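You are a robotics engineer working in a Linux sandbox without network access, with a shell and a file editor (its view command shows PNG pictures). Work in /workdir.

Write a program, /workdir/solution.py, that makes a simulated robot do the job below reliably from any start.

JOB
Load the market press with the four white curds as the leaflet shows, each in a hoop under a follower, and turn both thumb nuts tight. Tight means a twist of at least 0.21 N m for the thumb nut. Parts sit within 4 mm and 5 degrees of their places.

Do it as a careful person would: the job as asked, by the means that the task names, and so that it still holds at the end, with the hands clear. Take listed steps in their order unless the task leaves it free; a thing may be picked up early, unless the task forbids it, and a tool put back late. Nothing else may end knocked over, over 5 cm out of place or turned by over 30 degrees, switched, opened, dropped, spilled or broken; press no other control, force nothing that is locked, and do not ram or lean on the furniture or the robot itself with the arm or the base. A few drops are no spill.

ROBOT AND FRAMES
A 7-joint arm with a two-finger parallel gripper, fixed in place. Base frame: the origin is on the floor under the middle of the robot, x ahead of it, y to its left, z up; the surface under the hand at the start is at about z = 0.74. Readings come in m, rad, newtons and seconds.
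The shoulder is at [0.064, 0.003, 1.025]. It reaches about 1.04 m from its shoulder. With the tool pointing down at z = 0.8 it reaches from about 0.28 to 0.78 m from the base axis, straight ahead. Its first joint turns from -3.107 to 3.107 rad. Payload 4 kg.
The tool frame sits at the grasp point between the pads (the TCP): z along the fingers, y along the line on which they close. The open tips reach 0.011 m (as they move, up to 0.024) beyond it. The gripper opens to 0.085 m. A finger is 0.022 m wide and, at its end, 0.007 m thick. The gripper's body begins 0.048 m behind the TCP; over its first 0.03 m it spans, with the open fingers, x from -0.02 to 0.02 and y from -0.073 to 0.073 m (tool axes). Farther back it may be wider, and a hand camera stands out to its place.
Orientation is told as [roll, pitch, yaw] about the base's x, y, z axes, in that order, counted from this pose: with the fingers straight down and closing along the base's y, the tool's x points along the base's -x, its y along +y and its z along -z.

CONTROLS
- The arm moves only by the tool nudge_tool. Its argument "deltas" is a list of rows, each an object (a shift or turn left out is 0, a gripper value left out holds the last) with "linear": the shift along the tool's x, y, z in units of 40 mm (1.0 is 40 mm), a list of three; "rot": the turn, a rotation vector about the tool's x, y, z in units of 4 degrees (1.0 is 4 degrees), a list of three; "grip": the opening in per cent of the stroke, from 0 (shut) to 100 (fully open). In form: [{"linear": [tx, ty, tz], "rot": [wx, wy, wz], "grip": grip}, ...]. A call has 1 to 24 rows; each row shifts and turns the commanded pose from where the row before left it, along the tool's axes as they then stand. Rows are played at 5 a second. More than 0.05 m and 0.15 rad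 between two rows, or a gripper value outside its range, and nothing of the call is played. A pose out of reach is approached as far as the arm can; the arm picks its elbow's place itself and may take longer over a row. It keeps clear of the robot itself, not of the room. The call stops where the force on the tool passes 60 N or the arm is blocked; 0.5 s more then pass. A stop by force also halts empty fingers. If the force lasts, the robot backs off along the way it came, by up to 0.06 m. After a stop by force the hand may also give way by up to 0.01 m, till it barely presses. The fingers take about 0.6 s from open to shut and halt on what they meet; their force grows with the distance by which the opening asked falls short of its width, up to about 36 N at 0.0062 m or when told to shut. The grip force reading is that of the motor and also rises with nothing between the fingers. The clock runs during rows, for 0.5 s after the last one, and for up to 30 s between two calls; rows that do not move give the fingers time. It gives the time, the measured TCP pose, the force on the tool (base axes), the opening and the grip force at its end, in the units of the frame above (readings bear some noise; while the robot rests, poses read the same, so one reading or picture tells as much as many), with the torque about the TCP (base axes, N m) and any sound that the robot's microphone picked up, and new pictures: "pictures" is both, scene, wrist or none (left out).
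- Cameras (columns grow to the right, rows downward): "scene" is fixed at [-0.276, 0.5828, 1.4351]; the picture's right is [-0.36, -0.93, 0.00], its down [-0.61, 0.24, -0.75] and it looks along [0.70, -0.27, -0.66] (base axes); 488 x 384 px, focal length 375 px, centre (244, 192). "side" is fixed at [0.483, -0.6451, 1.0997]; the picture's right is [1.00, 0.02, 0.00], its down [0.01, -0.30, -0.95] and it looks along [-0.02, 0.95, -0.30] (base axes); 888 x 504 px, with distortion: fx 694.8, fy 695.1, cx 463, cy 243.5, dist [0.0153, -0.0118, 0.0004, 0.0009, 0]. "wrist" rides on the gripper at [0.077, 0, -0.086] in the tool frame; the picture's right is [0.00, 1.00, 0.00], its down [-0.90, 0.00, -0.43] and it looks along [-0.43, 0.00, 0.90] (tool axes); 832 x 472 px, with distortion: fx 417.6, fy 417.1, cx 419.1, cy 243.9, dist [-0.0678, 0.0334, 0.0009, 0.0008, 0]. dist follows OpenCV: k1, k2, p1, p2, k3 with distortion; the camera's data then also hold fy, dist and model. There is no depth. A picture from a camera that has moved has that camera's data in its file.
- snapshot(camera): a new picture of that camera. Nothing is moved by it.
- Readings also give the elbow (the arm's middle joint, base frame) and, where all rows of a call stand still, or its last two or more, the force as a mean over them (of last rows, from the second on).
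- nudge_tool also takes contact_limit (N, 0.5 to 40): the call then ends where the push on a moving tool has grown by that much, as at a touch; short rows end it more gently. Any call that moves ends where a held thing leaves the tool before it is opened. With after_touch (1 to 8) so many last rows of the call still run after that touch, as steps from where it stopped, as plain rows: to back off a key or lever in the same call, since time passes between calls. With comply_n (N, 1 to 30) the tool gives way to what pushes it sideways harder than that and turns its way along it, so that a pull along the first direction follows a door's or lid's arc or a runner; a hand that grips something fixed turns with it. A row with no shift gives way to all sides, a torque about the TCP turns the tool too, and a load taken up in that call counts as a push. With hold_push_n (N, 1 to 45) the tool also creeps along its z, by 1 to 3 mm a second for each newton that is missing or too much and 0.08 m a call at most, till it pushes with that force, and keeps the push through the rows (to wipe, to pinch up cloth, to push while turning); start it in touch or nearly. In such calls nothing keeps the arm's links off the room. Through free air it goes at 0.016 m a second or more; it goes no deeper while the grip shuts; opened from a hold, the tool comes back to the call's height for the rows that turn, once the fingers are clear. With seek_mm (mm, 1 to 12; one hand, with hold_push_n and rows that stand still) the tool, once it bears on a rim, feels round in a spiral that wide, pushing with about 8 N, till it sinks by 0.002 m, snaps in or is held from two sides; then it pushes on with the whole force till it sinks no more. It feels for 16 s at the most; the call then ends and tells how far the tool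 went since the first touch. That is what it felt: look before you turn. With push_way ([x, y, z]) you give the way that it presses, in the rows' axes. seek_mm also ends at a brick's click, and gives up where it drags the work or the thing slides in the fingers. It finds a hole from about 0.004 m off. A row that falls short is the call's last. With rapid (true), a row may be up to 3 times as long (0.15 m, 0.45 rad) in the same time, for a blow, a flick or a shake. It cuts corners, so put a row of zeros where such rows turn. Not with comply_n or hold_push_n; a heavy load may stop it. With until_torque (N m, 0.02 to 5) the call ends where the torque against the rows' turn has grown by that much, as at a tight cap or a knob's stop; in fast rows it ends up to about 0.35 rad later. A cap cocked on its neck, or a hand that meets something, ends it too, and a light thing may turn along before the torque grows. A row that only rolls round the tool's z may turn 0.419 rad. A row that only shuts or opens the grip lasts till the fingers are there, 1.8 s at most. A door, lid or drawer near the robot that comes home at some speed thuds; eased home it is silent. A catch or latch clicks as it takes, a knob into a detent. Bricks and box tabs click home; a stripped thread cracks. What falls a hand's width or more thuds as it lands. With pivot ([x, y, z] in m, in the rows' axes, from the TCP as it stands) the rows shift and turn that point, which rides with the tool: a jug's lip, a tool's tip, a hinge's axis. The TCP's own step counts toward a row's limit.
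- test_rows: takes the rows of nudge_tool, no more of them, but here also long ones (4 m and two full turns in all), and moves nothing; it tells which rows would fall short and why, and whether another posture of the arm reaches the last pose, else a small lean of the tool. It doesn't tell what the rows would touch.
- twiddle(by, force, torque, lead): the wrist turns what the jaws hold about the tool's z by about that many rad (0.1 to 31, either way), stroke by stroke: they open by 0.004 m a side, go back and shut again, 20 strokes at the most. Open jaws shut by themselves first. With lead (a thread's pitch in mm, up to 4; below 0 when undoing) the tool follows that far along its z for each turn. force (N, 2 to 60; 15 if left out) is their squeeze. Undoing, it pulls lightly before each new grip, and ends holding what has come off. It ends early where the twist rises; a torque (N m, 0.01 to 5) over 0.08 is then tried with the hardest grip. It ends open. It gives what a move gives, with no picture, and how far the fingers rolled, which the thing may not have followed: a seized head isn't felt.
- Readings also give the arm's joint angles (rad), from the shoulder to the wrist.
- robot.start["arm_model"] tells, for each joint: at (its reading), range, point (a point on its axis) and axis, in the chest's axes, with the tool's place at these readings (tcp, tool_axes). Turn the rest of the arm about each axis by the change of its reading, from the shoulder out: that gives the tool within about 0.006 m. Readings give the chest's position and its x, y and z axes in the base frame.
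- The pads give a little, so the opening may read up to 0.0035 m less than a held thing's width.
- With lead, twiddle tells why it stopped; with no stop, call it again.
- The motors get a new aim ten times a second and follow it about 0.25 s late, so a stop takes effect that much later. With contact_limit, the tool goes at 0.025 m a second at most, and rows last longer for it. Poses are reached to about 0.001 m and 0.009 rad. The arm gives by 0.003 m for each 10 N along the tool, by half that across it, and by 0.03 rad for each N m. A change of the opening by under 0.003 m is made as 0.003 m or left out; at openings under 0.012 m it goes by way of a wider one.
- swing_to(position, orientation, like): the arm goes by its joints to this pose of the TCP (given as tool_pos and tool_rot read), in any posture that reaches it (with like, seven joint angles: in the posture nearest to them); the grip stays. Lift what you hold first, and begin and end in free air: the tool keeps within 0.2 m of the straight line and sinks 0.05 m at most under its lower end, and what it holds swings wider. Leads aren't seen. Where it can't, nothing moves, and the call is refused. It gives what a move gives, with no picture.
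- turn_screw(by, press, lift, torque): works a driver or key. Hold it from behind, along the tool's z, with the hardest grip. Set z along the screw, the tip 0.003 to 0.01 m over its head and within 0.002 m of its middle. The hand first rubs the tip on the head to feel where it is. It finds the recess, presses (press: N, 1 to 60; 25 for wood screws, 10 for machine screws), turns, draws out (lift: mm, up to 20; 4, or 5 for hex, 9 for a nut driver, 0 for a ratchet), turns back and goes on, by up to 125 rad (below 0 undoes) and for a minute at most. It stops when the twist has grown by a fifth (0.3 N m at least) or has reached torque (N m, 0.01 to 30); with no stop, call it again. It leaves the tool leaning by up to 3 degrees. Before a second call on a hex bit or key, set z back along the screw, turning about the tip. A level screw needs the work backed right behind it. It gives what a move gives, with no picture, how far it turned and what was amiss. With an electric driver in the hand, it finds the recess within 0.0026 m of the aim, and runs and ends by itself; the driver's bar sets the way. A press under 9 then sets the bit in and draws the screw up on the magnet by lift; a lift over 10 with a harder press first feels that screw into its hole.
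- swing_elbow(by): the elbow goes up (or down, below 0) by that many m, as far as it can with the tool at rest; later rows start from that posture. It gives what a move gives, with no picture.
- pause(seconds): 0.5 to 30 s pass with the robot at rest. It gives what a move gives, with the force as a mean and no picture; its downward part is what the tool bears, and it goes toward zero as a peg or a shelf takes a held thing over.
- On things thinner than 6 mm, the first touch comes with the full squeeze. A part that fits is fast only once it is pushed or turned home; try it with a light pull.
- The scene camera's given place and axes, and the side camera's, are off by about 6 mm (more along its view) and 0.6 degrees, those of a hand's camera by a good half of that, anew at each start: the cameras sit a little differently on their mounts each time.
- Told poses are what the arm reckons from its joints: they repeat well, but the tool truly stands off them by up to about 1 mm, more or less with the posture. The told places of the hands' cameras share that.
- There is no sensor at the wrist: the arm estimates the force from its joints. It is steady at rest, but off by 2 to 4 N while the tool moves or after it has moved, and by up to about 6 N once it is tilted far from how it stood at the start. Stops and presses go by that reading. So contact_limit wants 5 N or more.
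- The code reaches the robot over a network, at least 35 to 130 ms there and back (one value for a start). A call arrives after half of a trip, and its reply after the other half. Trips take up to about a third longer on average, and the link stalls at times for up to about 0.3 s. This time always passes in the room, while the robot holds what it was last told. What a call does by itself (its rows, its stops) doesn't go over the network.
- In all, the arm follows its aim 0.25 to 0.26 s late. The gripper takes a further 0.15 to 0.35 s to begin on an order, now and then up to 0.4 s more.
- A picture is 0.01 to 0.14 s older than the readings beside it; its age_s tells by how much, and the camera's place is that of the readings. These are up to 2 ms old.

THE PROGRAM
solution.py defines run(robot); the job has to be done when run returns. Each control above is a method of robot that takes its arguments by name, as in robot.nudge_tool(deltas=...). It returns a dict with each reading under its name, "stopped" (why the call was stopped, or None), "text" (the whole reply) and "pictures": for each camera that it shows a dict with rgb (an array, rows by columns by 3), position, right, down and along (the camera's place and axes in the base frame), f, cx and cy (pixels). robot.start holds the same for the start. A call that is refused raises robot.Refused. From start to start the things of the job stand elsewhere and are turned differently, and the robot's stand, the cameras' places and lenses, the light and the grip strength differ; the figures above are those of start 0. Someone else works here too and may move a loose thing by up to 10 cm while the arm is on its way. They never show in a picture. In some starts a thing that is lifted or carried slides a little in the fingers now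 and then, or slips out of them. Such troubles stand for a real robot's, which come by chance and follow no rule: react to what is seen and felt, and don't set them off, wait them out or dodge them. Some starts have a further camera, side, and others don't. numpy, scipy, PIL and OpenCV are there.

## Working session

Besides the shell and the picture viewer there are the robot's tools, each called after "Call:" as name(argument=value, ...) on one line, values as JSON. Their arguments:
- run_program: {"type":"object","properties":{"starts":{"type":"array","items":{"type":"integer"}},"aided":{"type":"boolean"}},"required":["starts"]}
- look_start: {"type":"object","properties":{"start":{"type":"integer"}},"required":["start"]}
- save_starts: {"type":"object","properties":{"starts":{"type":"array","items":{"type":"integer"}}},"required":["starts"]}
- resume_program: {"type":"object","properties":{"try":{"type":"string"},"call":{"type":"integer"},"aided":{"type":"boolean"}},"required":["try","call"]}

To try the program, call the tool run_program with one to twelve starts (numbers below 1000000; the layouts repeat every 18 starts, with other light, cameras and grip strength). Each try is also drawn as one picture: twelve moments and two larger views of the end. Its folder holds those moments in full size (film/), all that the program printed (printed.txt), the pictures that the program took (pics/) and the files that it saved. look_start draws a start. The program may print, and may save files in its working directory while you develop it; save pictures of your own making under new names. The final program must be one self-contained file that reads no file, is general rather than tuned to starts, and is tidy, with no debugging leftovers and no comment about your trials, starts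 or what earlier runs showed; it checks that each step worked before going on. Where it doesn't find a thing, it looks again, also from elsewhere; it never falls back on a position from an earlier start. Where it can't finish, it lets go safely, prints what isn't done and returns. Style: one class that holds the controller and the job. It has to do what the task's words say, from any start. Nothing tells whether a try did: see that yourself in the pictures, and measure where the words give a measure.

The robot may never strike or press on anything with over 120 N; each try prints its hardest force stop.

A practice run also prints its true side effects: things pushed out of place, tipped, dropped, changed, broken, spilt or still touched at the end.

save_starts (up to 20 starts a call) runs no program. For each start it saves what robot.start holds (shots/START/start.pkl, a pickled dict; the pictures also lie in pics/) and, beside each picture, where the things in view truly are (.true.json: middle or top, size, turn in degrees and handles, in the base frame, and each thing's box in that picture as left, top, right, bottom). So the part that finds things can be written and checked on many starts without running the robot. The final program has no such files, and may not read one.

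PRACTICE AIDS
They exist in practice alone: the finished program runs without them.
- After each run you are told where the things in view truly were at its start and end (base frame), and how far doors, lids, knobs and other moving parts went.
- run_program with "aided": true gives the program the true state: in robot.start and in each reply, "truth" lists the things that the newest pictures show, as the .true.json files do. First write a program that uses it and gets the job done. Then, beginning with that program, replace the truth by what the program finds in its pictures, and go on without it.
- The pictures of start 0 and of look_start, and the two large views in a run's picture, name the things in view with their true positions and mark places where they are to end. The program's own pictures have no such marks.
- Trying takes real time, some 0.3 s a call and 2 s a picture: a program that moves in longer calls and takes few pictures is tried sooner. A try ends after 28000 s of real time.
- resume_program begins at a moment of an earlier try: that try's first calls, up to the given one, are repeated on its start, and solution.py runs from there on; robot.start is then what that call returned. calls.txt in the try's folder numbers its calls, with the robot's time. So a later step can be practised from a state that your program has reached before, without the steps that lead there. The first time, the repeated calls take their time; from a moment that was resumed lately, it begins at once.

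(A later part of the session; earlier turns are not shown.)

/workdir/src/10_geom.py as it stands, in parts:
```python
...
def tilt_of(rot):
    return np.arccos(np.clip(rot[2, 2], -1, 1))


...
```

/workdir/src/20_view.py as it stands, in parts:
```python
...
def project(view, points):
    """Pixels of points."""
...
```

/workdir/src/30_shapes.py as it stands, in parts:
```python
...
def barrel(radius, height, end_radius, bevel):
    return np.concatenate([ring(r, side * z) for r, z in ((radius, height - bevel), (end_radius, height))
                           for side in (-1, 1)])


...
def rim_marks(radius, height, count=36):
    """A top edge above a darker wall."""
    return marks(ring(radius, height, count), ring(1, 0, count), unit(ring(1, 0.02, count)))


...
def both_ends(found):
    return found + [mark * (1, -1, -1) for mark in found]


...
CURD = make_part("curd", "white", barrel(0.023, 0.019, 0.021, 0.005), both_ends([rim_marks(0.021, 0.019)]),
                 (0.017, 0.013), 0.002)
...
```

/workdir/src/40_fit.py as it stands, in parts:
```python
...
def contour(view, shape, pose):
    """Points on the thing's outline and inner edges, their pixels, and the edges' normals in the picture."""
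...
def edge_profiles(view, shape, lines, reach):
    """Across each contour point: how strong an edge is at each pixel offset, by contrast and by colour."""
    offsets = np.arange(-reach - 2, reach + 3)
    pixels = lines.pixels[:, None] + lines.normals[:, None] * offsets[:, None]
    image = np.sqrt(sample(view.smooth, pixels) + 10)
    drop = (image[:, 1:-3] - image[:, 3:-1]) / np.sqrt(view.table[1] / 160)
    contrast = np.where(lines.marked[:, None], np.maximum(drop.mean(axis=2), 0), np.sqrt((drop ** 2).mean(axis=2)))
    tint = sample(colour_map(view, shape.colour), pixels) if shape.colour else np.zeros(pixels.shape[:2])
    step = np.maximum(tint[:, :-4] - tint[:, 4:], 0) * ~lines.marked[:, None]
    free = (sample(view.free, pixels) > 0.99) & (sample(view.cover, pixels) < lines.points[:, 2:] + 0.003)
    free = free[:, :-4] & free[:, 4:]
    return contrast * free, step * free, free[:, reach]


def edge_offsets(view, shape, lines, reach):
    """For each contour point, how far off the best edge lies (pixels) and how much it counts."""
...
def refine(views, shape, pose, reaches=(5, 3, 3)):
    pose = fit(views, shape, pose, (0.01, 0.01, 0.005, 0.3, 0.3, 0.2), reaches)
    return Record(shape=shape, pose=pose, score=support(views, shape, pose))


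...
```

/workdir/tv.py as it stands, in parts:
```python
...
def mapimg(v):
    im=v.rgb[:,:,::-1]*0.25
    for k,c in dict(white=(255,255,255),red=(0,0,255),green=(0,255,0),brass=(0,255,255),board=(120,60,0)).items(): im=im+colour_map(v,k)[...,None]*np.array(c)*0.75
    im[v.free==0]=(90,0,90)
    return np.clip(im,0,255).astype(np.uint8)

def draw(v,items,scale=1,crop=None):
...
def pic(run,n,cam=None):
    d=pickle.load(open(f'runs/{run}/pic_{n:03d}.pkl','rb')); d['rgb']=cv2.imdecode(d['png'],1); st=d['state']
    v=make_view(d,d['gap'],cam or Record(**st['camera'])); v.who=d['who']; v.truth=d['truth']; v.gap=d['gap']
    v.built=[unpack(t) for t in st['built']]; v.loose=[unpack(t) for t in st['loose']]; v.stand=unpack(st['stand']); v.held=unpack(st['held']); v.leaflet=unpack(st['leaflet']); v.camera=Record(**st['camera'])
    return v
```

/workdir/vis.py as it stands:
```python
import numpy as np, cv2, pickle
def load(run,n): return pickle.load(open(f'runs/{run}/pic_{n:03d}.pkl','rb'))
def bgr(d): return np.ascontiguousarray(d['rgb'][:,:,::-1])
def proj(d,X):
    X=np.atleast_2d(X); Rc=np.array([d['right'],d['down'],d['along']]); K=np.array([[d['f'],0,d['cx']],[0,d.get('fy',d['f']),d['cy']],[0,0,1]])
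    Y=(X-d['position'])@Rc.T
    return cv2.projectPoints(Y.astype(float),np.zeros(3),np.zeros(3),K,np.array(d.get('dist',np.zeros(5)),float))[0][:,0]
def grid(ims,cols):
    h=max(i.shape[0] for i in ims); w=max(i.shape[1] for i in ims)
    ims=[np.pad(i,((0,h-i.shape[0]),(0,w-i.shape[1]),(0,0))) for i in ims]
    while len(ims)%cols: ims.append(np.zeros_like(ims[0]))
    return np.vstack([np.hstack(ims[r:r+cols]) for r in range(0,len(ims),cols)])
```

```bash
cd /workdir && cat src/50_plan* src/60_job*
```

```text
# ---------------------------------------------------------------- choosing poses for the hand

def skins(things):
    return np.concatenate([carry(thing.pose, thing.shape.skin) for thing in things])


def near(points, place, radius):
    return points[np.linalg.norm(points[:, :2] - place[:2], axis=1) < radius]


def distance(pose, boxes, points):
    """How near the points come to the boxes, which ride with the pose."""
    local = (points - pose[0]) @ pose[1]
    local = local[((local > boxes.min(axis=(0, 1)) - 0.05) & (local < boxes.max(axis=(0, 1)) + 0.05)).all(axis=1)]
    outside = np.maximum(np.maximum(boxes[:, :1] - local, local - boxes[:, 1:]), 0)
    return np.sqrt((outside ** 2).sum(axis=2).min(initial=0.05 ** 2))


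def hand_corners(tool, gap):
    return carry(tool, np.concatenate([corners(box) for box in hand_boxes(gap)]))


def floor_map(views, middle):
    """A function that tells the height of the table or the board under points near middle."""
    cell, radius = 0.003, 0.2
    board = colour_plan(views, "board", level_grid(middle, radius, cell, BOARD)) > 0.5
    board = cv2.dilate(cv2.morphologyEx(board.astype(np.uint8), cv2.MORPH_OPEN, np.ones((3, 3))), np.ones((3, 3)))

    def height(points):
        column, row = np.clip(np.round((points[:, :2] - middle[:2] + radius) / cell).astype(int), 0, len(board) - 1).T
        return np.where(board[row, column], BOARD, TABLE)

    return height


def turns(shape):
    """The turns about its upright axis that leave a part as it is."""
    return [(np.zeros(3), spin(yaw * UP)) for yaw in np.arange(0, 2 * np.pi, np.pi / (18 if shape.is_round else 1))]


def holds(shape):
    """Ways to hold an upright part: what each costs, the tool's pose in the part's frame, and its roll."""
    found = []
    for pitch, roll, (far, offset), (shallow, depth) in itertools.product(
            np.radians([0, 8, -8, 16, -16, 25, -25, 35, -35, 45, -45]), np.radians([0, 6, -6, 12, -12]),
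            enumerate(shape.offsets), enumerate(shape.depths)):
        rot = TOOL_DOWN @ spin([0, pitch, 0])
        pad = np.array([offset, 0, shape.half[2] - depth + 0.008])
        tool = pad - rot[:, 2] * (fingertip(2 * shape.half[1]) - 0.008), rot
        found.append((2 * abs(pitch) + 8 * abs(roll) + 0.6 * far + 0.5 * shallow, tool, roll))
    return sorted(found, key=lambda hold: hold[0])


def awkwardness(arm, tools):
    """What it costs the arm to pass through these tool poses; infinite if it cannot."""
    least = min(leeway(arm, tool) for tool in tools)
    return 3 * max(0.2 - least, 0) + 0.08 * abs(to_polar(arm, tools[0])[3]) if least > 0 else np.inf


def raised(arm, tool, height):
    """The pose lifted to at least this height, and drawn in or out as far as the arm needs."""
    polar = to_polar(arm, tool)
    polar[2] = max(polar[2], height)
    for _ in range(30):
        if leeway(arm, from_polar(arm, polar)) > min(0.05, leeway(arm, tool) - 0.001):
            break
        polar[1] += 0.01 * np.sign(0.45 - polar[1])
        polar[4:] *= 0.98
    return from_polar(arm, polar)


def plan_release(arm, shape, hold, seat, mouth, points):
    """The best tool pose in which to let go of a part that is to sit at seat, or None.

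    The part comes straight down from above the height mouth. If it goes into a hoop, it is let go
    just so high that the fingers stay clear of the rim.
    """
    best, boxes, points = None, hand_boxes(2 * shape.half[1] + 0.012), near(points, seat[0], 0.35)
    drop, depth = 0.0007, mouth - seat[0][2] + shape.half[2]
    if shape in (CURD, FOLLOWER):
        drop = max(drop, mouth + 0.003 - hand_corners(compose(seat, hold), 2 * shape.half[1])[:, 2].min())
        if drop > depth - 0.006:
            return None
    for turn in turns(shape):
        tool = shifted(compose(compose(seat, turn), hold), drop * UP)
        cost = awkwardness(arm, [tool, shifted(tool, (depth + 0.025) * UP)])
        if cost < (best.cost if best else np.inf):
            way = [shifted(tool, rise * UP) for rise in np.arange(0, SAFE_HEIGHT - tool[0][2], 0.02)]
            fingers, body = (min(distance(pose, part, points) for pose in way) for part in (boxes[:6], boxes[6:]))
            cost += 60 * max(0.005 - fingers, 0) + 60 * max(0.018 - body, 0)
            if fingers > 0.001 and body > 0.003 and cost < (best.cost if best else np.inf):
                best = Record(cost=cost, drop=drop, tool=tool, room=body)
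    return best


def plan_grasp(arm, thing, points, floor, onward):
    """The best way to pick a thing up, or None. onward tells what a hold costs at the other end."""
    shape, best, points = thing.shape, None, near(points, thing.pose[0], 0.3)
    width = 2 * shape.half[1]
    sides = [thing.pose] + [compose(thing.pose, (np.zeros(3), spin([np.pi, 0, 0])))] * (shape is not PLANK)
    frames = [compose(side, turn) for side in sides if side[1][2, 2] > -0.3 for turn in turns(shape)]
    for base, hold, roll in holds(shape):
        if best and base > best.cost:
            break
        options = []
        for frame in frames:
            tool = compose(compose(frame, hold), (np.zeros(3), spin([roll, 0, 0])))
            start = shifted(tool, -0.06 * tool[1][:, 2])
            if tool[1][2, 2] > -0.55:
                continue
            cost = base + 0.6 * abs(tool[1][2, 1]) + awkwardness(arm, [tool, start, shifted(tool, 0.05 * UP)])
            if cost < (best.cost if best else np.inf):
                options += grasp_options(cost, tool, start, frame, width, points, floor)
        extra = onward(hold) if options else np.inf
        for option in options:
            if option.cost + extra < (best.cost if best else np.inf):
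                best = Record(**{**vars(option), "cost": option.cost + extra, "hold": hold})
    return best


def grasp_options(cost, tool, start, frame, width, points, floor):
    """The openings with which the hand fits round a thing in this pose."""
    tips = np.concatenate([hand_corners(tool, gap) for gap in (width, width + 0.015)])
    if (tips[:, 2] - floor(tips)).min() < 0.0015:
        return []
    options = []
    for spare, penalty in ((0.024, 0.0), (0.015, 0.2), (0.009, 0.6)):
        boxes = hand_boxes(width + spare)
        boxes[:, 0, 2] -= 0.06
        room = distance(tool, boxes, points)
        if room > 0.001:
            options.append(Record(cost=cost + penalty + 60 * max(0.012 - room, 0), tool=tool, start=start,
                                  frame=frame, opening=width + spare, room=room))
        if room > 0.012:
            break
    return options


# ---------------------------------------------------------------- the job

class MarketPress:
    """Moves the arm, keeps track of the things on the table, and builds the press step by step.

    A step that goes wrong raises RuntimeError; the hand then gets clear and the step is tried anew.
    """

    def __init__(self, robot):
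        self.robot, self.arm = robot, measure_arm(robot.start)
        self.camera = Record(correction=(np.zeros(3), np.eye(3)), table=np.ones(3), margin=41)
        self.steps, self.built, self.loose = leaflet_steps(), [], []
        self.stand = self.leaflet = self.held = None
        self.note(robot.start)
        self.aim = self.pose

    # ------------------------------------------------------------ moving and looking

    def note(self, reply):
        self.reply, self.gap = reply, reply["finger_gap"]
        self.pose = np.array(reply["tool_pos"]), Rotation.from_euler("xyz", reply["tool_rot"]).as_matrix() @ TOOL_DOWN

    def follow(self, poses, **options):
        """Goes through the poses and tells whether the last one was reached."""
        for first in range(0, len(poses), 24):
            rows = []
            for pose in poses[first:first + 24]:
                shift, turn = compose(invert(self.aim), pose)
                rows.append({"linear": (shift / 0.04).tolist(), "rot": (np.degrees(spin_of(turn)) / 4).tolist()})
                self.aim = pose
            self.note(self.robot.nudge_tool(deltas=rows, **options))
            astray = (np.linalg.norm(self.pose[0] - self.aim[0]) > 0.008
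                      or np.linalg.norm(spin_of(self.pose[1] @ self.aim[1].T)) > 0.05)
            if self.reply["stopped"] or astray:
                self.say("halt", self.reply["stopped"], self.change(self.pose, self.aim), self.reply["ft_force"], self.gap)  #D
                self.aim = self.pose
                return False
        return True

    def move(self, poses):
        if not self.follow(poses):
            raise RuntimeError(f"the arm did not get through ({self.reply['stopped'] or 'out of reach'})")

    def feel(self, goal, step=0.005, limit=8):
        """Goes straight to the goal, slowly, and stops at a touch; tells whether the way was free."""
        return self.follow(straight(self.aim, goal, step), contact_limit=limit)

    def grip(self, opening):
        self.note(self.robot.nudge_tool(deltas=[{"grip": float(np.clip(100 * opening / STROKE, 0, 100))}, {}, {}]))
        self.say("grip", round(opening, 4), self.gap, self.reply["grasp_force"])  #D

    def swing(self, goal):
        """Goes to the goal by the joints, which also brings the elbow up."""
        self.note(self.robot.swing_to(position=goal[0].tolist(), like=posture(self.arm, goal).tolist(),
                                      orientation=Rotation.from_matrix(goal[1] @ TOOL_DOWN).as_euler("xyz").tolist()))
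        self.aim = self.pose

    def travel(self, goal):
        """Goes up, over everything, and down to the goal."""
        points = skins([thing for thing in (self.stand, self.leaflet) if thing]) if self.stand else np.zeros((0, 3))
        for height in SAFE_HEIGHT + np.array([0, 0.03, 0.06, 0.1]):
            start, end = raised(self.arm, self.aim, height), raised(self.arm, goal, height)
            cruise = arc(self.arm, start, end)
            if min(self.room(tool, points) for tool in cruise) > 0.02:
                break
        self.move(straight(self.aim, start) + cruise + straight(end, goal))

    def room(self, tool, points):
        """How near the hand and what it holds come to the points."""
        room = distance(tool, hand_boxes(self.gap), points)
        if self.held:
            half = self.held.shape.half
            room = min(room, distance(compose(tool, self.held.grip), np.array([[-half, half]]), points))
        return room

    def snap(self):
        self.note(self.robot.pause(seconds=0.5))
        return self.robot.snapshot(camera="wrist")["pictures"]["wrist"]

    def look(self):
        """A view from where the hand is; later moves count from the pose that it tells."""
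        view = make_view(self.snap(), self.gap, self.camera)
        self.aim = view.tool
        return view

    def gaze(self, target, side, yaw=0.0, height=SAFE_HEIGHT):
        """A pose from which the camera sees the target clear of the fingers, so far to one side of the picture."""
        heading, radius = to_polar(self.arm, (target, TOOL_DOWN))[:2]
        for lean in np.arange(0, 0.8, 0.1):
            rot = from_polar(self.arm, [heading, radius, 0, yaw, 0, lean * np.sign(0.45 - radius)])[1]
            sight, eye = rot @ (-0.33, side, 1), rot @ CAMERA_PLACE
            pose = target - eye + sight * (height + eye[2] - target[2]) / sight[2], rot
            if leeway(self.arm, pose) > 0.1:
                break
        return raised(self.arm, pose, height)

    def look_from(self, pose):
        self.travel(pose)
        return self.look()

    # ------------------------------------------------------------ finding things

    def overview_poses(self):
        headings = [-0.6, 0.05, 0.7, 1.35][::1 if to_polar(self.arm, self.aim)[0] < 0.4 else -1]
        return [from_polar(self.arm, [heading, 0.48, 1.17, 0, 0, -0.3]) for heading in headings]

    def survey(self):
        """Looks over the whole table and round the stand, and learns from it how the camera sits."""
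        self.move(straight(self.aim, shifted(self.aim, (1.1 - self.aim[0][2]) * UP)))
        poses = self.overview_poses()
        self.swing(poses[0])
        shots = []
        for pose in poses:
            self.travel(pose)
            shots.append((self.snap(), self.gap))
        self.camera.table = table_colour([make_view(*shot, self.camera) for shot in shots])
        place, yaw = self.only_hint([make_view(*shot, self.camera) for shot in shots], STAND)
        for turn in (-1.9, -0.6, 0.6, 1.9):
            self.travel(self.gaze(place + 0.08 * UP, 0, turn, 1.1))
            shots.append((self.snap(), self.gap))
        self.camera.correction = camera_correction([make_view(*shot, self.camera) for shot in shots])
        self.camera.margin = 7
        self.overview = [make_view(*shot, self.camera) for shot in shots]
        self.stand = Record(shape=STAND, pose=(place, spin(yaw * UP)))
        self.check_stand(self.overview[4:], (14, 14, 10, 8, 5, 3, 3))
        place, yaw = self.only_hint(self.overview, LEAFLET)
        self.leaflet = Record(shape=LEAFLET, pose=(place, spin(yaw * UP)))
        self.update(self.overview, self.stand.pose[0], 0.7)

    def only_hint(self, views, shape):
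        hints = colour_hints(views, shape, "white", TABLE + 0.007, np.array([0.45, 0.1]), 0.6, 1)
        if not hints:
            raise RuntimeError(f"the {shape.name} was not found")
        return np.r_[hints[0][0][:2], TABLE], hints[0][1]

    def check_stand(self, views, reaches=(8, 5, 3, 3)):
        """Measures the stand anew by its rods and its tray."""
        views = [covered(view, self.built + self.in_hand(view)) for view in views]
        pose = fit(views, STAND, self.stand.pose, (0.01, 0.01, 0.0005, 0.0005, 0.0005, 0.1), reaches)
        score = support(views, STAND, pose)
        self.say("stand", self.change(pose, self.stand.pose), round(score, 2))  #D
        if score < 0.5:
            raise RuntimeError("the stand is not where it was")
        self.stand.pose = pose

    def in_hand(self, view):
        return [Record(shape=self.held.shape, pose=compose(view.tool, self.held.grip))] if self.held else []

    def update(self, views, middle, radius):
        """Replaces what is known of the loose parts within radius of middle by what the views show."""
        found = [thing for thing in scan(views, middle, radius)
                 if not any(overlap(part, thing) for part in self.built)]
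        self.loose = found + [thing for thing in self.loose if np.linalg.norm((thing.pose[0] - middle)[:2]) > radius - 0.01
                              and not any(overlap(other, thing) for other in found)]
        self.show(found)  #D

    def obstacles(self, besides=None):
        return skins([thing for thing in self.loose + self.built + [self.stand, self.leaflet] if thing is not besides])

    def find(self, shape):
        """A loose part of this shape as it lies now, and the two views that show it."""
        for _ in range(4):
            known = [thing for thing in self.loose if thing.shape is shape]
            if not known:
                self.update([self.look_from(pose) for pose in self.overview_poses()], self.stand.pose[0], 0.7)
                continue
            guess = max(known, key=lambda thing: min(thing.score, 0.7) - tilt_from_upright(thing) / 20).pose[0]
            poses = sorted((self.gaze(guess, side) for side in (-0.33, 0.33)),
                           key=lambda pose: np.linalg.norm(pose[0] - self.aim[0]))
            self.travel(poses[0])
            if abs(self.reply["joint angles"][2]) > 0.25:
                self.swing(poses[0])
            views = [self.look(), self.look_from(poses[1])]
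            self.update(views, guess, 0.15)
            there = [thing for thing in self.loose if thing.shape is shape and np.linalg.norm(thing.pose[0] - guess) < 0.04]
            if there:
                return there[0], views
        raise RuntimeError(f"no {shape.name} was found")

    # ------------------------------------------------------------ picking up

    def seat(self, step):
        """Where the step's part belongs, going by the part or the rods that guide it."""
        pose = compose(self.stand.pose, (step.place, np.eye(3)))
        if step.guide is None:
            return pose
        guide, aside = self.built[step.guide].pose, step.place - self.steps[step.guide].place
        along = guide[1][:, 0] * np.sign(guide[1][:, 0] @ pose[1][:, 0])
        return np.r_[(guide[0] + aside[0] * along)[:2], pose[0][2]], pose[1]

    def release_for(self, step, hold):
        return plan_release(self.arm, step.shape, hold, self.seat(step), TABLE + step.mouth, self.obstacles())

    def pick(self, step):
        """Finds the step's part, takes it and lifts it."""
        shape = step.shape
        thing, views = self.find(shape)
        floor, costs = floor_map(views, thing.pose[0]), {}

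        def onward(hold):
            if id(hold) not in costs:
                release = self.release_for(step, hold)
                costs[id(hold)] = release.cost if release else 4.0
            return costs[id(hold)]

        grasp = plan_grasp(self.arm, thing, self.obstacles(thing), floor, onward)
        if grasp is None:
            raise RuntimeError(f"the hand does not get at the {shape.name}")
        self.say("grasp", shape.name, round(grasp.cost, 2), round(grasp.room, 4), grasp.opening, to_polar(self.arm, grasp.tool), grasp.hold[0], spin_of(TOOL_DOWN @ grasp.hold[1]))  #D
        self.travel(grasp.start)
        self.grip(grasp.opening)
        views.append(self.look())
        seen = refine(views, shape, thing.pose, (10, 7, 5, 3, 3))
        self.say("close", self.change(seen.pose, thing.pose), round(seen.score, 2), round(support(views[-1:], shape, seen.pose), 2))  #D
        if support(views[-1:], shape, seen.pose) < 0.35:
            raise RuntimeError(f"the {shape.name} is not where it was")
        change = compose(seen.pose, invert(thing.pose))
        tool = shifted(grasp.tool, carry(change, grasp.tool[0]) - grasp.tool[0])
        self.move(straight(self.aim, shifted(tool, grasp.start[0] - grasp.tool[0])))
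        if not self.feel(tool):
            raise RuntimeError(f"the hand met something on its way to the {shape.name}")
        self.look()  #D
        self.grip(2 * shape.half[1] - shape.squeeze)
        self.loose = [other for other in self.loose if other is not thing]
        self.held = Record(shape=shape, grip=invert(grasp.hold))
        if not -0.006 < self.gap - 2 * shape.half[1] < 0.003:
            raise RuntimeError(f"the fingers did not shut on the {shape.name}")
        self.move(straight(self.aim, shifted(self.aim, 0.05 * UP), 0.01))

    def check_grip(self, view):
        """Measures how the part sits in the hand."""
        shape = self.held.shape
        pose = fit([view], shape, compose(view.tool, self.held.grip), (0.01, 0.002, 0.01, 0.02, 0.3, 0.02),
                   (30, 30, 20, 12, 8, 5, 3, 3), view.tool[1])
        grip, score = compose(invert(view.tool), pose), support([view], shape, pose)
        self.say("in hand", self.change(grip, self.held.grip), round(score, 2), grip[0] * 1000)  #D
        self.held.grip = grip

    # ------------------------------------------------------------ putting in place

    def check_guide(self, step, views):
        """Measures anew what the step's part has to find."""
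        if step.guide is None:
            return self.check_stand(views)
        guide = self.built[step.guide]
        others = [thing for thing in self.built + [self.stand] if thing is not guide]
        views = [covered(view, others + self.in_hand(view)) for view in views]
        pose = fit(views, guide.shape, guide.pose, (0.005, 0.005, 0.0005, 0.005, 0.005, 0.05), (8, 5, 3, 3))
        score = support(views, guide.shape, pose)
        self.say("guide", self.change(pose, guide.pose), round(score, 2))  #D
        guide.pose = pose

    def line_up(self, step):
        """Brings the part just over its seat; gives the tool's pose for letting go."""
        shape = step.shape
        release = self.release_for(step, invert(self.held.grip))
        if release is None:
            raise RuntimeError(f"the {shape.name} cannot be put in place with this hold")
        self.say("release", round(release.cost, 2), round(release.room, 4), round(release.drop, 4), to_polar(self.arm, release.tool))  #D
        over = shifted(release.tool, (SAFE_HEIGHT - release.tool[0][2]) * UP)
        if step.guide is None:
            ahead = 0.0 if shape is NUT else 0.04
            spots = [compose(over, (np.array([ahead, side, -0.02]), np.eye(3))) for side in (-0.12, 0.12)]
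        else:
            spots = [over]
        views = [self.look_from(raised(self.arm, spot, SAFE_HEIGHT)) for spot in spots]
        for rise in (0.02, 0.008):
            self.check_grip(views[-1])
            self.check_guide(step, views)
            tool = self.tool_for(step, release)
            bottom = self.seat(step)[0][2] + release.drop - shape.half[2] - HUB * (shape is NUT)
            hover = shifted(tool, (TABLE + step.mouth + rise - bottom) * UP)
            over = raised(self.arm, hover, self.aim[0][2])
            self.move(straight(self.aim, over) + straight(over, hover, 0.03))
            views.append(self.look())
        self.check_grip(views[-1])
        tool = self.tool_for(step, release)
        self.say("last error", self.change(shifted(tool, (self.aim[0][2] - tool[0][2]) * UP), self.aim))  #D
        return tool

    def tool_for(self, step, release):
        """The tool pose, next to the planned one, that has the part as it is now held upright over its seat."""
        seat, part = self.seat(step), compose(release.tool, self.held.grip)
        rot = spin(turn_between(part[1][:, 2], UP)) @ part[1]
        if not step.shape.is_round:
            rot = spin(turn_between(rot[:, 0], seat[1][:, 0] * np.sign(rot[:, 0] @ seat[1][:, 0]))) @ rot
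        return compose((seat[0] + release.drop * UP, rot), invert(self.held.grip))

    def let_go(self):
        """Opens the fingers a little and draws the hand up."""
        self.held = None
        self.grip(self.gap + 0.014)
        self.move(straight(self.aim, shifted(self.aim, 0.04 * UP), 0.01))

    def put(self, step):
        """Lowers the held part onto its seat and checks that it sits there."""
        shape = step.shape
        tool = self.line_up(step)
        self.move(straight(self.aim, shifted(tool, (self.aim[0][2] - tool[0][2]) * UP)))
        free = self.feel(tool)
        self.say("lowered", free, self.change(self.pose, tool), self.reply["ft_force"])  #D
        if self.pose[0][2] - tool[0][2] > 0.003:
            raise RuntimeError(f"the {shape.name} caught on its way down")
        self.check_grip(self.look())
        self.let_go()
        views = [self.look(), self.look_from(raised(self.arm, self.aim, SAFE_HEIGHT))]
        seat = self.seat(step)
        seen = refine([covered(view, self.built + [self.stand]) for view in views], shape, seat, (8, 5, 3, 3))
        self.say("placed", self.change(seen.pose, seat), round(seen.score, 2))  #D
        self.built.append(Record(shape=shape, pose=seat))

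    def run(self):
        self.survey()
        self.resume()

    def resume(self):
        for step in self.steps[len(self.built):-2]:
            self.mark()  #D
            self.pick(step)
            self.put(step)
        self.mark()  #D


def run(robot):
    MarketPress(robot).run()
```

```bash
cd /workdir && cat tv.py show.py; nproc; free -g
```

```text
import glob,pickle,os,sys,time
exec(''.join(open(f).read() for f in sorted(glob.glob('src/[0-5]*.py'))))
from vis import grid
np.set_printoptions(suppress=True,linewidth=200,precision=2)
c_,s_=np.cos(0.44509),np.sin(0.44509)
MOUNT=(np.array([0.0768,0,-0.0862]),np.array([[0,-c_,-s_],[1,0,0],[0,-s_,c_]]))
def views_of(run,cal=8):
    V=[]
    for f in sorted(glob.glob(f'runs/{run}/pic_*.pkl')):
        V.append(pickle.load(open(f,'rb')))
    cam=Record(mount=MOUNT,correction=(np.zeros(3),np.eye(3)),table=None,margin=41); D=V; V=[make_view(d,d['gap'],cam) for d in D[:cal]]
    cf=f'runs/{run}/cal.pkl'
    if not os.path.exists(cf): pickle.dump(camera_correction(V[:cal]),open(cf,'wb'))
    fix=pickle.load(open(cf,'rb')); tab=table_colour(V[:cal])
    cam=Record(mount=MOUNT,correction=fix,table=tab,margin=7); V=[make_view(d,d['gap'],cam) for d in D]
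    for v,d in zip(V,D): v.tag=d['tag']
    return V
def mapimg(v):
    im=v.rgb[:,:,::-1]*0.25
    for k,c in dict(white=(255,255,255),red=(0,0,255),green=(0,255,0),brass=(0,255,255),board=(120,60,0)).items(): im=im+colour_map(v,k)[...,None]*np.array(c)*0.75
    im[v.free==0]=(90,0,90)
    return np.clip(im,0,255).astype(np.uint8)

def draw(v,items,scale=1,crop=None):
    im=cv2.resize(v.rgb[:,:,::-1],None,fx=scale,fy=scale,interpolation=cv2.INTER_CUBIC)
    for shape,pose in items:
        c=contour(v,shape,pose)
        for u,k in zip(c.pixels,c.marked):
            cv2.circle(im,tuple(np.round(((u+0.5)*scale-0.5)*16).astype(int).tolist()),12,(255,0,255) if k else (0,255,0),-1,cv2.LINE_AA,4)
    if crop is not None:
        u=(project(v,items[0][1][0])*scale).astype(int); im=np.pad(im,((crop,crop),(crop,crop),(0,0))); u=np.clip(u,0,[832*scale,472*scale]).astype(int); im=im[u[1]:u[1]+2*crop,u[0]:u[0]+2*crop]
    return np.ascontiguousarray(im)

SHAPES = {s.name: s for s in (PLANK, BAR, HOOP, CURD, FOLLOWER, NUT, STAND, LEAFLET)}
def unpack(d): return None if d is None else Record(**{**d, 'shape': SHAPES[d['shape']]})
def pic(run,n,cam=None):
    d=pickle.load(open(f'runs/{run}/pic_{n:03d}.pkl','rb')); d['rgb']=cv2.imdecode(d['png'],1); st=d['state']
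    v=make_view(d,d['gap'],cam or Record(**st['camera'])); v.who=d['who']; v.truth=d['truth']; v.gap=d['gap']
    v.built=[unpack(t) for t in st['built']]; v.loose=[unpack(t) for t in st['loose']]; v.stand=unpack(st['stand']); v.held=unpack(st['held']); v.leaflet=unpack(st['leaflet']); v.camera=Record(**st['camera'])
    return v
from tv import *
run=sys.argv[1]; ims=[]; cols=2; sc=0.8; ov=True
for a in sys.argv[2:]:
    if a[0]=='c': cols=int(a[1:]); continue
    if a[0]=='s': sc=float(a[1:]); continue
    if a=='raw': ov=False; continue
    v=pic(run,int(a)); items=[]
    if ov and v.held: items.append((v.held.shape,compose(v.tool,v.held.grip)))
    if ov and v.built: items.append((v.built[-1].shape,v.built[-1].pose))
    im=cv2.resize(draw(v,items),None,fx=sc,fy=sc,interpolation=cv2.INTER_AREA); cv2.putText(im,a,(5,20),0,0.7,(0,255,255),2); ims.append(im)
cv2.imwrite('v/a.png',grid(ims,cols))
2
               total        used        free      shared  buff/cache   available
Mem:               3           0           3           0           0           3
Swap:              0           0           0
```

View /workdir/start0/pics/000_scene.png

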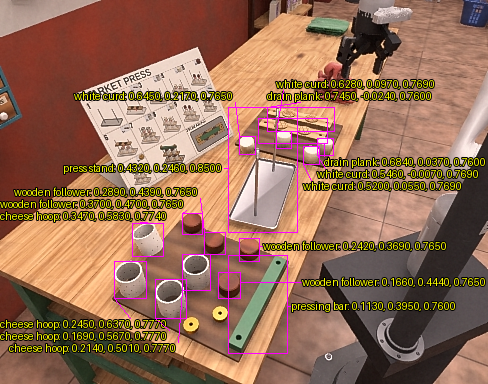

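View /workdir/start0/pics/000_side.png

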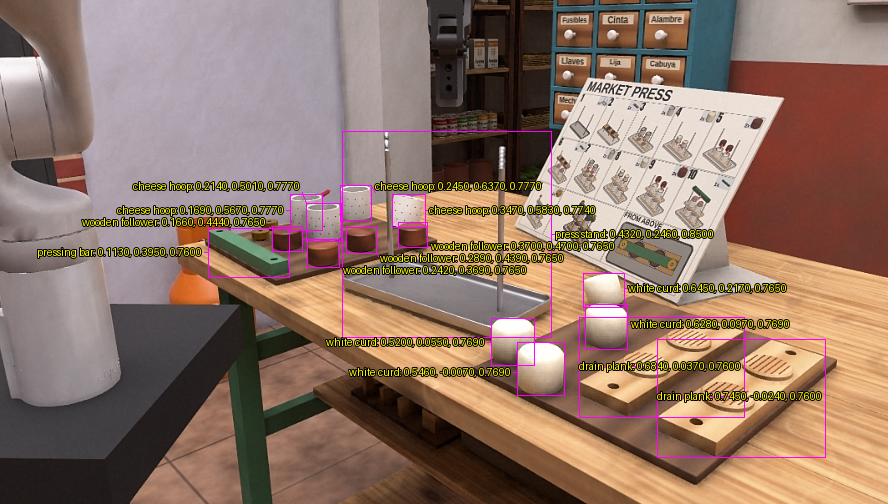

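```bash
cd /workdir && grep -n "" runs/008_start0/log.txt | sed -n 20,75p | cut -c1-220; python3 show.py 008_start0 12 13 15 18 c2 s1.0 raw
```

```text
20:[130 189s] last error [ 0.3 -0.5  0. ] [0.3 0.4 0.3]
21:[132 191s] lowered True [-0.2  0.5 -0.7] [-0.2  0.1 -0.1] [0.2, -0.2, 1.3]
22:[134 192s] pic 7
23:[134 192s] in hand [ 0.1 -0.  -0.1] [-0.   0.1 -0. ] 0.73 [ 1.135  0.596 22.234]
24:[135 194s] grip 0.068 0.0689 0.1
25:[138 196s] pic 8
26:[141 200s] pic 9
27:[141 200s] placed [-1.6  0.2 -2.6] [-1.6  1.5  0.7] 0.23
28:[141 200s] ==== step 3 real 65
29:[144 203s] pic 10
30:[147 207s] pic 11
31:[147 207s] seen plank [689  37 757] t0 0.78; curd [646 217 766] t24 0.75; curd [627  98 771] t14 0.73; curd [547  -8 769] t2 0.71; curd [521  54 769] t3 0.63
32:[147 207s] grasp curd 0.37 0.0376 0.07 [ 0.167  0.578  0.794 -0.681  0.06   0.082] [0.002 0.    0.024] [0.   0.14 0.  ]
33:[149 214s] grip 0.07 0.0689 0.0
34:[151 215s] pic 12
35:[151 215s] close [-0.2 -0.2 -0.4] [0.3 0.7 1.8] 0.69 0.63
36:[155 220s] pic 13
37:[156 222s] grip 0.044 0.044 0.6
38:[157 224s] release 0.04 0.0189 0.0316 [ 0.501  0.46   0.843 -0.471 -0.063 -0.125]
39:[160 228s] pic 14
40:[160 228s] in hand [1.7 0.6 1.4] [0.1 3.5 0. ] 0.5 [ 0.33  0.63 25.22]
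41:[160 228s] guide [ 0.2  1.5 -0. ] [ 0.  0. -0.] 0.29
42:[163 231s] pic 15
43:[163 231s] in hand [ 1.  -0.2 -0.7] [ 0.   1.7 -0. ] 0.49 [ 1.334  0.433 24.472]
44:[163 231s] guide [ 0.1  0.  -0. ] [ 0.  0. -0.] 0.29
45:[166 233s] pic 16
46:[166 233s] in hand [ 0.3 -0.1 -0.3] [-0.1 -1.3  0. ] 0.48 [ 1.601  0.332 24.187]
47:[166 233s] last error [-0.4 -0.5  0. ] [ 0.2 -1.3  0.1]
48:[168 236s] lowered True [-0.6  0.4 -0.5] [-0.2  0.3  0.5] [0.2, 1.2, 0.5]
49:[170 237s] pic 17
50:[170 237s] in hand [ 0.8  0.1 -0.8] [ 0.  -3.2 -0. ] 0.52 [ 2.418  0.414 23.417]
51:[171 238s] grip 0.058 0.0581 0.1
52:[174 241s] pic 18
53:[177 244s] pic 19
54:[177 244s] placed [0. 0. 0.] [0. 0. 0.] 0.0
55:[177 244s] ==== step 4 real 137
56:[180 248s] pic 20
57:[183 251s] pic 21
58:[183 251s] seen curd [519  57 770] t22 0.74; curd [545  -9 771] t18 0.73
59:[183 251s] grasp curd 0.6 0.0158 0.07 [-0.007  0.489  0.793 -0.484 -0.247  0.138] [0.002 0.    0.024] [0.   0.14 0.  ]
60:[185 258s] grip 0.07 0.0699 0.1
61:[187 259s] pic 22
62:[187 259s] close [ 0.1  0.4 -0. ] [ 4.6 -1.7  0.6] 0.69 0.61
63:[191 264s] pic 23
64:[192 266s] grip 0.044 0.0443 1.8
65:[193 268s] release 0.12 0.0175 0.0316 [ 0.673  0.435  0.843  1.102  0.125 -0.063]
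66:[197 276s] pic 24
67:[197 276s] in hand [ 3.4 -1.5 -0.3] [-0.  -1.3 -0. ] 0.42 [ 2.013 -1.485 23.579]
68:[197 276s] guide [-1.4  1.3 -0. ] [-0.  0. -0.] 0.21
69:[200 279s] pic 25
70:[200 279s] in hand [-0.4  0.3  0. ] [-0.  -1.1  0. ] 0.26 [ 1.627 -1.172 23.615]
71:[200 279s] guide [-0.4 -0.1 -0. ] [-0.   0.  -0.1] 0.27
72:[203 281s] pic 26
73:[203 281s] in hand [-1.  -0.2  0.9] [ 0.  -2.9  0. ] 0.29 [ 0.674 -1.326 24.53 ]
74:[203 281s] last error [ 0.3 -0.6  0. ] [ 2.4  0.4 -0. ]
75:[205 284s] lowered True [-0.1  0.2  0.2] [-0.3  0.1  0.1] [-1.3, 1.8, -0.7]
```

View /workdir/v/a.png

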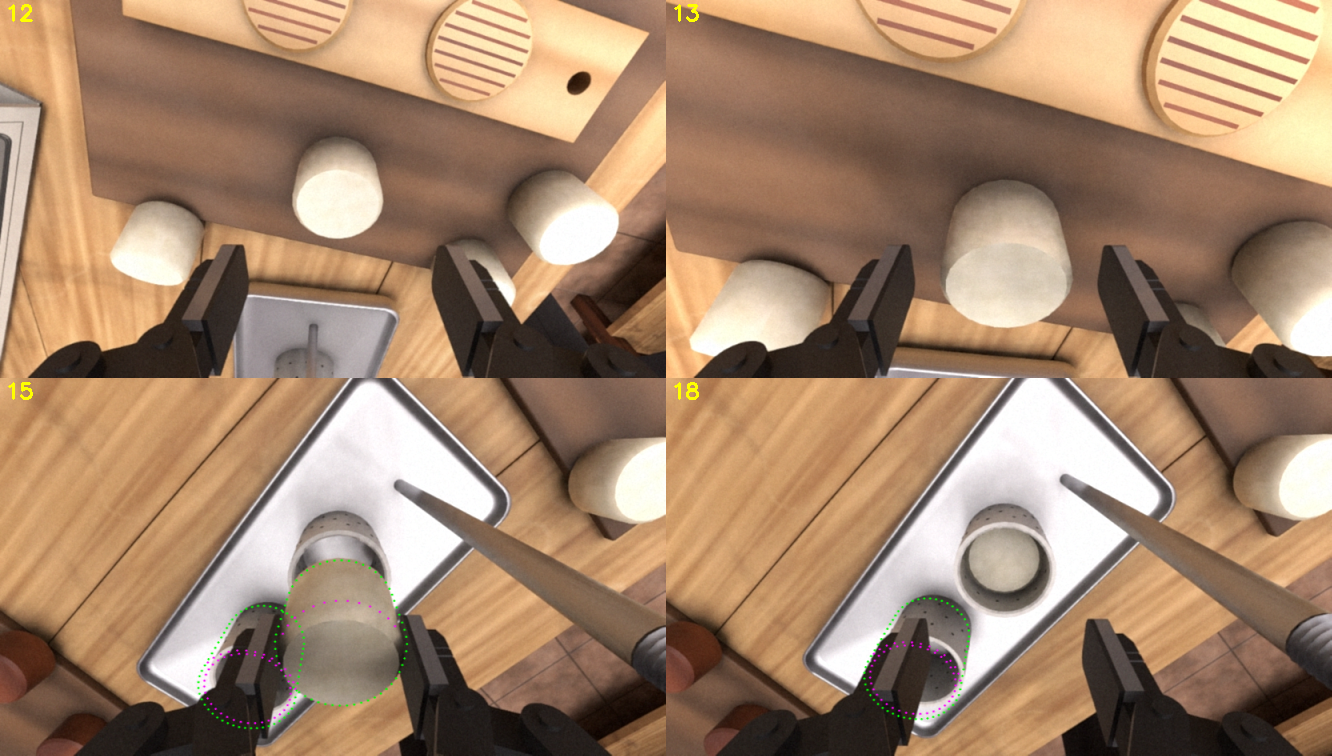

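```bash
cd /workdir && cat > t_cu.py <<'E'
from tv import *
ims=[]
for n,(x,y,w) in ((13,(420,315,120)),(12,(420,235,80)),(15,(425,320,120)),(23,(420,315,120)),(83,(420,235,90)),(84,(420,315,120))):
    v=pic('008_start0',n); im=v.rgb[y-w:y+w,x-w:x+w,::-1]; ims.append(cv2.resize(im,(480,480),interpolation=cv2.INTER_CUBIC))
cv2.imwrite('v/a.png',grid(ims,3))
v=pic('008_start0',13)
for t in v.truth: print(t)
E
python3 t_cu.py | cut -c1-250 | head -8
```

```text
{'name': 'press stand', 'centre': [0.432, 0.246, 0.85], 'size': [0.28, 0.13, 0.22], 'yaw': 142.0, 'tilt': 0, 'foot_top_z': [0.74, 0.96]}
{'name': 'drain plank', 'centre': [0.688, 0.037, 0.76], 'size': [0.23, 0.056, 0.02], 'yaw': 45.0, 'tilt': 0, 'foot_top_z': [0.75, 0.77]}
{'name': 'cheese hoop', 'centre': [0.396, 0.273, 0.776], 'size': [0.056, 0.056, 0.054], 'yaw': -73.0, 'tilt': 0, 'foot_top_z': [0.749, 0.803]}
{'name': 'white curd', 'centre': [0.546, -0.007, 0.769], 'size': [0.046, 0.046, 0.038], 'yaw': -132.0, 'tilt': 0, 'foot_top_z': [0.75, 0.788]}
{'name': 'wooden follower', 'centre': [0.37, 0.47, 0.765], 'size': [0.047, 0.047, 0.03], 'yaw': 17.0, 'tilt': 0, 'foot_top_z': [0.75, 0.78]}
{'name': 'cheese hoop', 'centre': [0.169, 0.567, 0.777], 'size': [0.056, 0.056, 0.054], 'yaw': -47.0, 'tilt': 0, 'foot_top_z': [0.75, 0.804]}
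{'name': 'white curd', 'centre': [0.52, 0.055, 0.769], 'size': [0.046, 0.046, 0.038], 'yaw': 143.0, 'tilt': 0, 'foot_top_z': [0.75, 0.788]}
{'name': 'wooden follower', 'centre': [0.289, 0.439, 0.765], 'size': [0.047, 0.047, 0.03], 'yaw': -47.0, 'tilt': 0, 'foot_top_z': [0.75, 0.78]}
```

View /workdir/v/a.png

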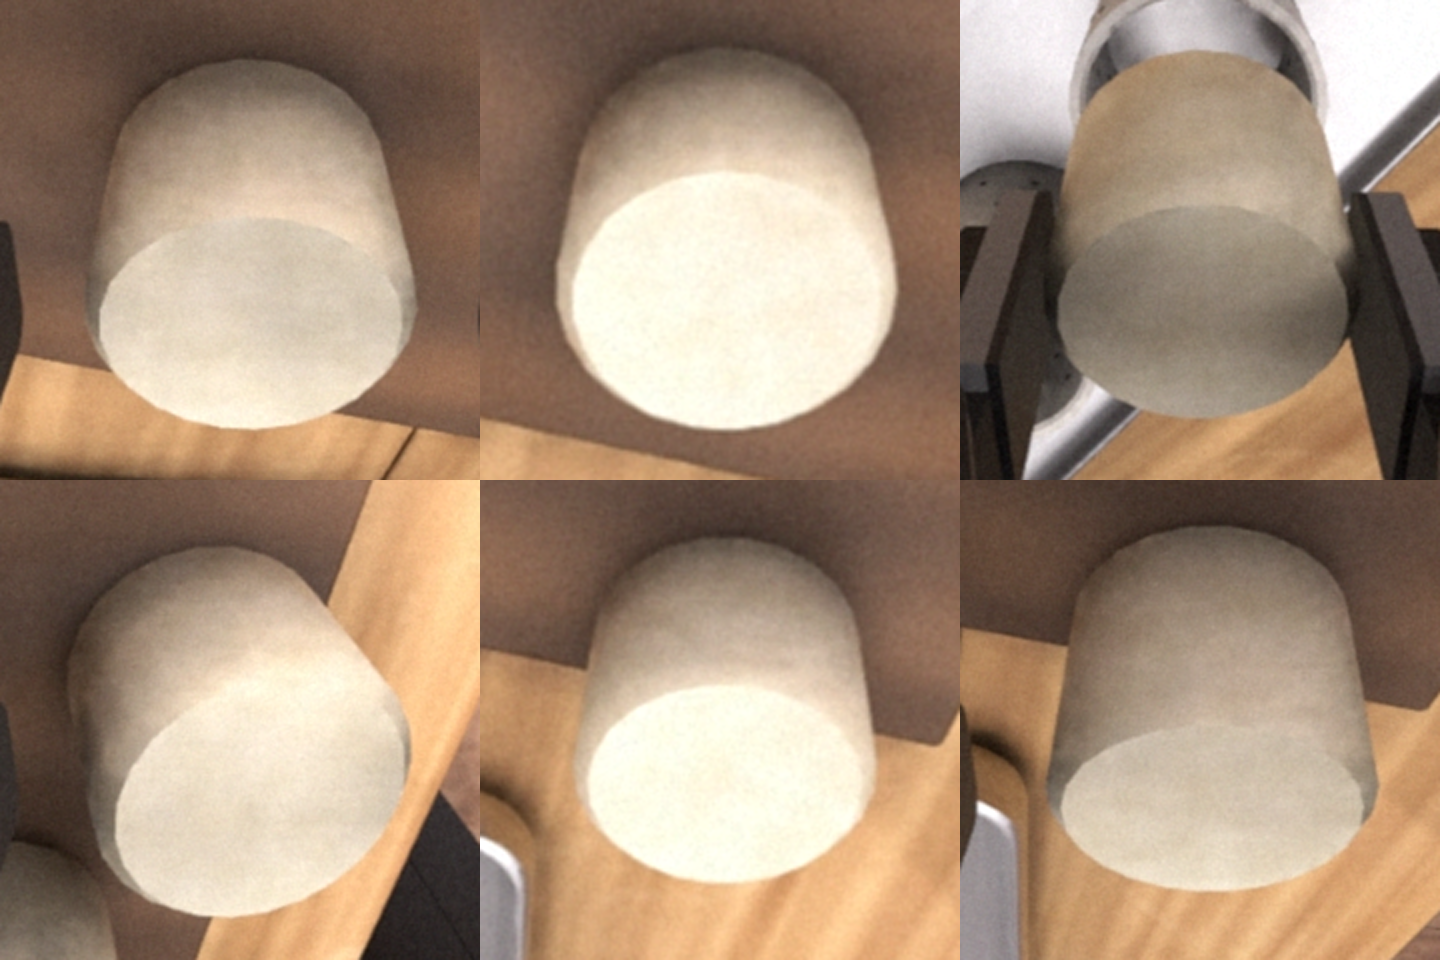

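```bash
cd /workdir && python3 - <<'E'
import re
p='src/40_fit.py'; s=open(p).read()
s=s.replace("""    contrast = np.where(lines.marked[:, None], np.maximum(drop.mean(axis=2), 0), np.sqrt((drop ** 2).mean(axis=2)))
""","""    shaded = lines.marked[:, None] & (shape is not CURD)
    contrast = np.where(shaded, np.maximum(drop.mean(axis=2), 0), np.sqrt((drop ** 2).mean(axis=2)))
""")
open(p,'w').write(s)
E
cat > t_cu.py <<'E'
from tv import *
import tv
sets=[((10,11,12,13),(0.628,0.097,0.769)),((20,21,22,23),(0.520,0.055,0.769))]
VS=[[pic('008_start0',n) for n in ns] for ns,_ in sets]
for R in (0.0225,0.023,0.0235):
  for e in (0.0195,0.020,0.0205,0.021):
    for b in (0.003,0.004,0.005,0.006,0.008):
      CURD.pieces=[barrel(R,0.019,e,b)]; CURD.marks=np.concatenate(both_ends([rim_marks(e,0.019)]))
      out=[]
      for V,(ns,p) in zip(VS,sets):
        t=refine(V,CURD,(np.array(p),np.eye(3)),(10,7,5,3,3,3))
        ms=[]
        for v in V[2:]:
            m,w=edge_offsets(v,CURD,contour(v,CURD,t.pose),3); ms.append(np.sqrt((m*m*w).sum()/w.sum()))
        out.append((t.score,np.mean(ms),np.degrees(tilt_of(t.pose[1])),*(t.pose[0]-p)*1000))
      if np.mean([o[1] for o in out])<0.75: print(R,e,b,np.round(np.ravel(out),2))
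E
python3 t_cu.py
```

```text
0.023 0.0195 0.003 [ 0.69  0.59  1.64  0.57 -0.31  0.76  0.67  0.64  2.35  1.37 -0.85  1.31]
0.023 0.02 0.003 [ 0.7   0.38  0.96  0.53 -0.3   0.79  0.68  0.63  2.31  1.33 -0.86  1.32]
0.023 0.0205 0.003 [ 0.72  0.36  0.12  0.37 -0.24  0.47  0.69  0.73  2.48  1.22 -0.75  1.02]
0.0235 0.021 0.003 [ 0.65  0.62  4.36 -0.17  0.17 -0.85  0.64  0.69  8.79  0.47 -0.23 -0.48]
0.0235 0.021 0.004 [ 0.67  0.71  2.07  0.11  0.03 -0.27  0.68  0.72  1.99  0.71 -0.26 -0.14]
```

```bash
cd /workdir && sed -i 's/for R in .*/for R in (0.0227,0.023,0.0233):/; s/for e in .*/for e in (0.020,0.0203,0.0206,0.021):/; s/for b in .*/for b in (0.002,0.0025,0.003,0.0035):/; s/<0.75/<0.6/' t_cu.py && python3 t_cu.py; cat > t_cu2.py <<'E'
from tv import *
CURD.pieces=[barrel(0.023,0.019,0.0205,0.003)]; CURD.marks=np.concatenate(both_ends([rim_marks(0.0205,0.019)]))
ims=[]
for ns,p in [((10,11,12,13),(0.628,0.097,0.769)),((20,21,22,23),(0.520,0.055,0.769))]:
    V=[pic('008_start0',n) for n in ns]
    t=refine(V,CURD,(np.array(p),np.eye(3)),(10,7,5,3,3,3))
    ims+=[draw(v,[(CURD,t.pose)],s,200) for v,s in zip(V[1:],(4,2.5,1.8))]
    u=project(V[3],t.pose[0]).astype(int); ims.append(cv2.resize(mapimg(V[3])[u[1]-110:u[1]+110,u[0]-110:u[0]+110],(400,400)))
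cv2.imwrite('v/a.png',grid(ims,4))
E
python3 t_cu2.py
```

```text
0.023 0.02 0.003 [ 0.7   0.38  0.96  0.53 -0.3   0.79  0.68  0.63  2.31  1.33 -0.86  1.32]
0.023 0.0203 0.003 [ 0.71  0.35  0.44  0.44 -0.27  0.61  0.7   0.64  2.11  1.26 -0.8   1.22]
0.0233 0.0203 0.003 [ 0.67  0.58  3.12  0.16 -0.03 -0.09  0.67  0.6   5.3   0.85 -0.53  0.38]
0.0233 0.0203 0.0035 [ 0.7   0.55  1.31  0.23 -0.1   0.32  0.66  0.62  3.77  1.33 -0.73  1.16]
0.0233 0.0206 0.003 [ 0.68  0.5   3.26  0.1  -0.03 -0.2   0.68  0.53  5.51  0.82 -0.53  0.34]
```

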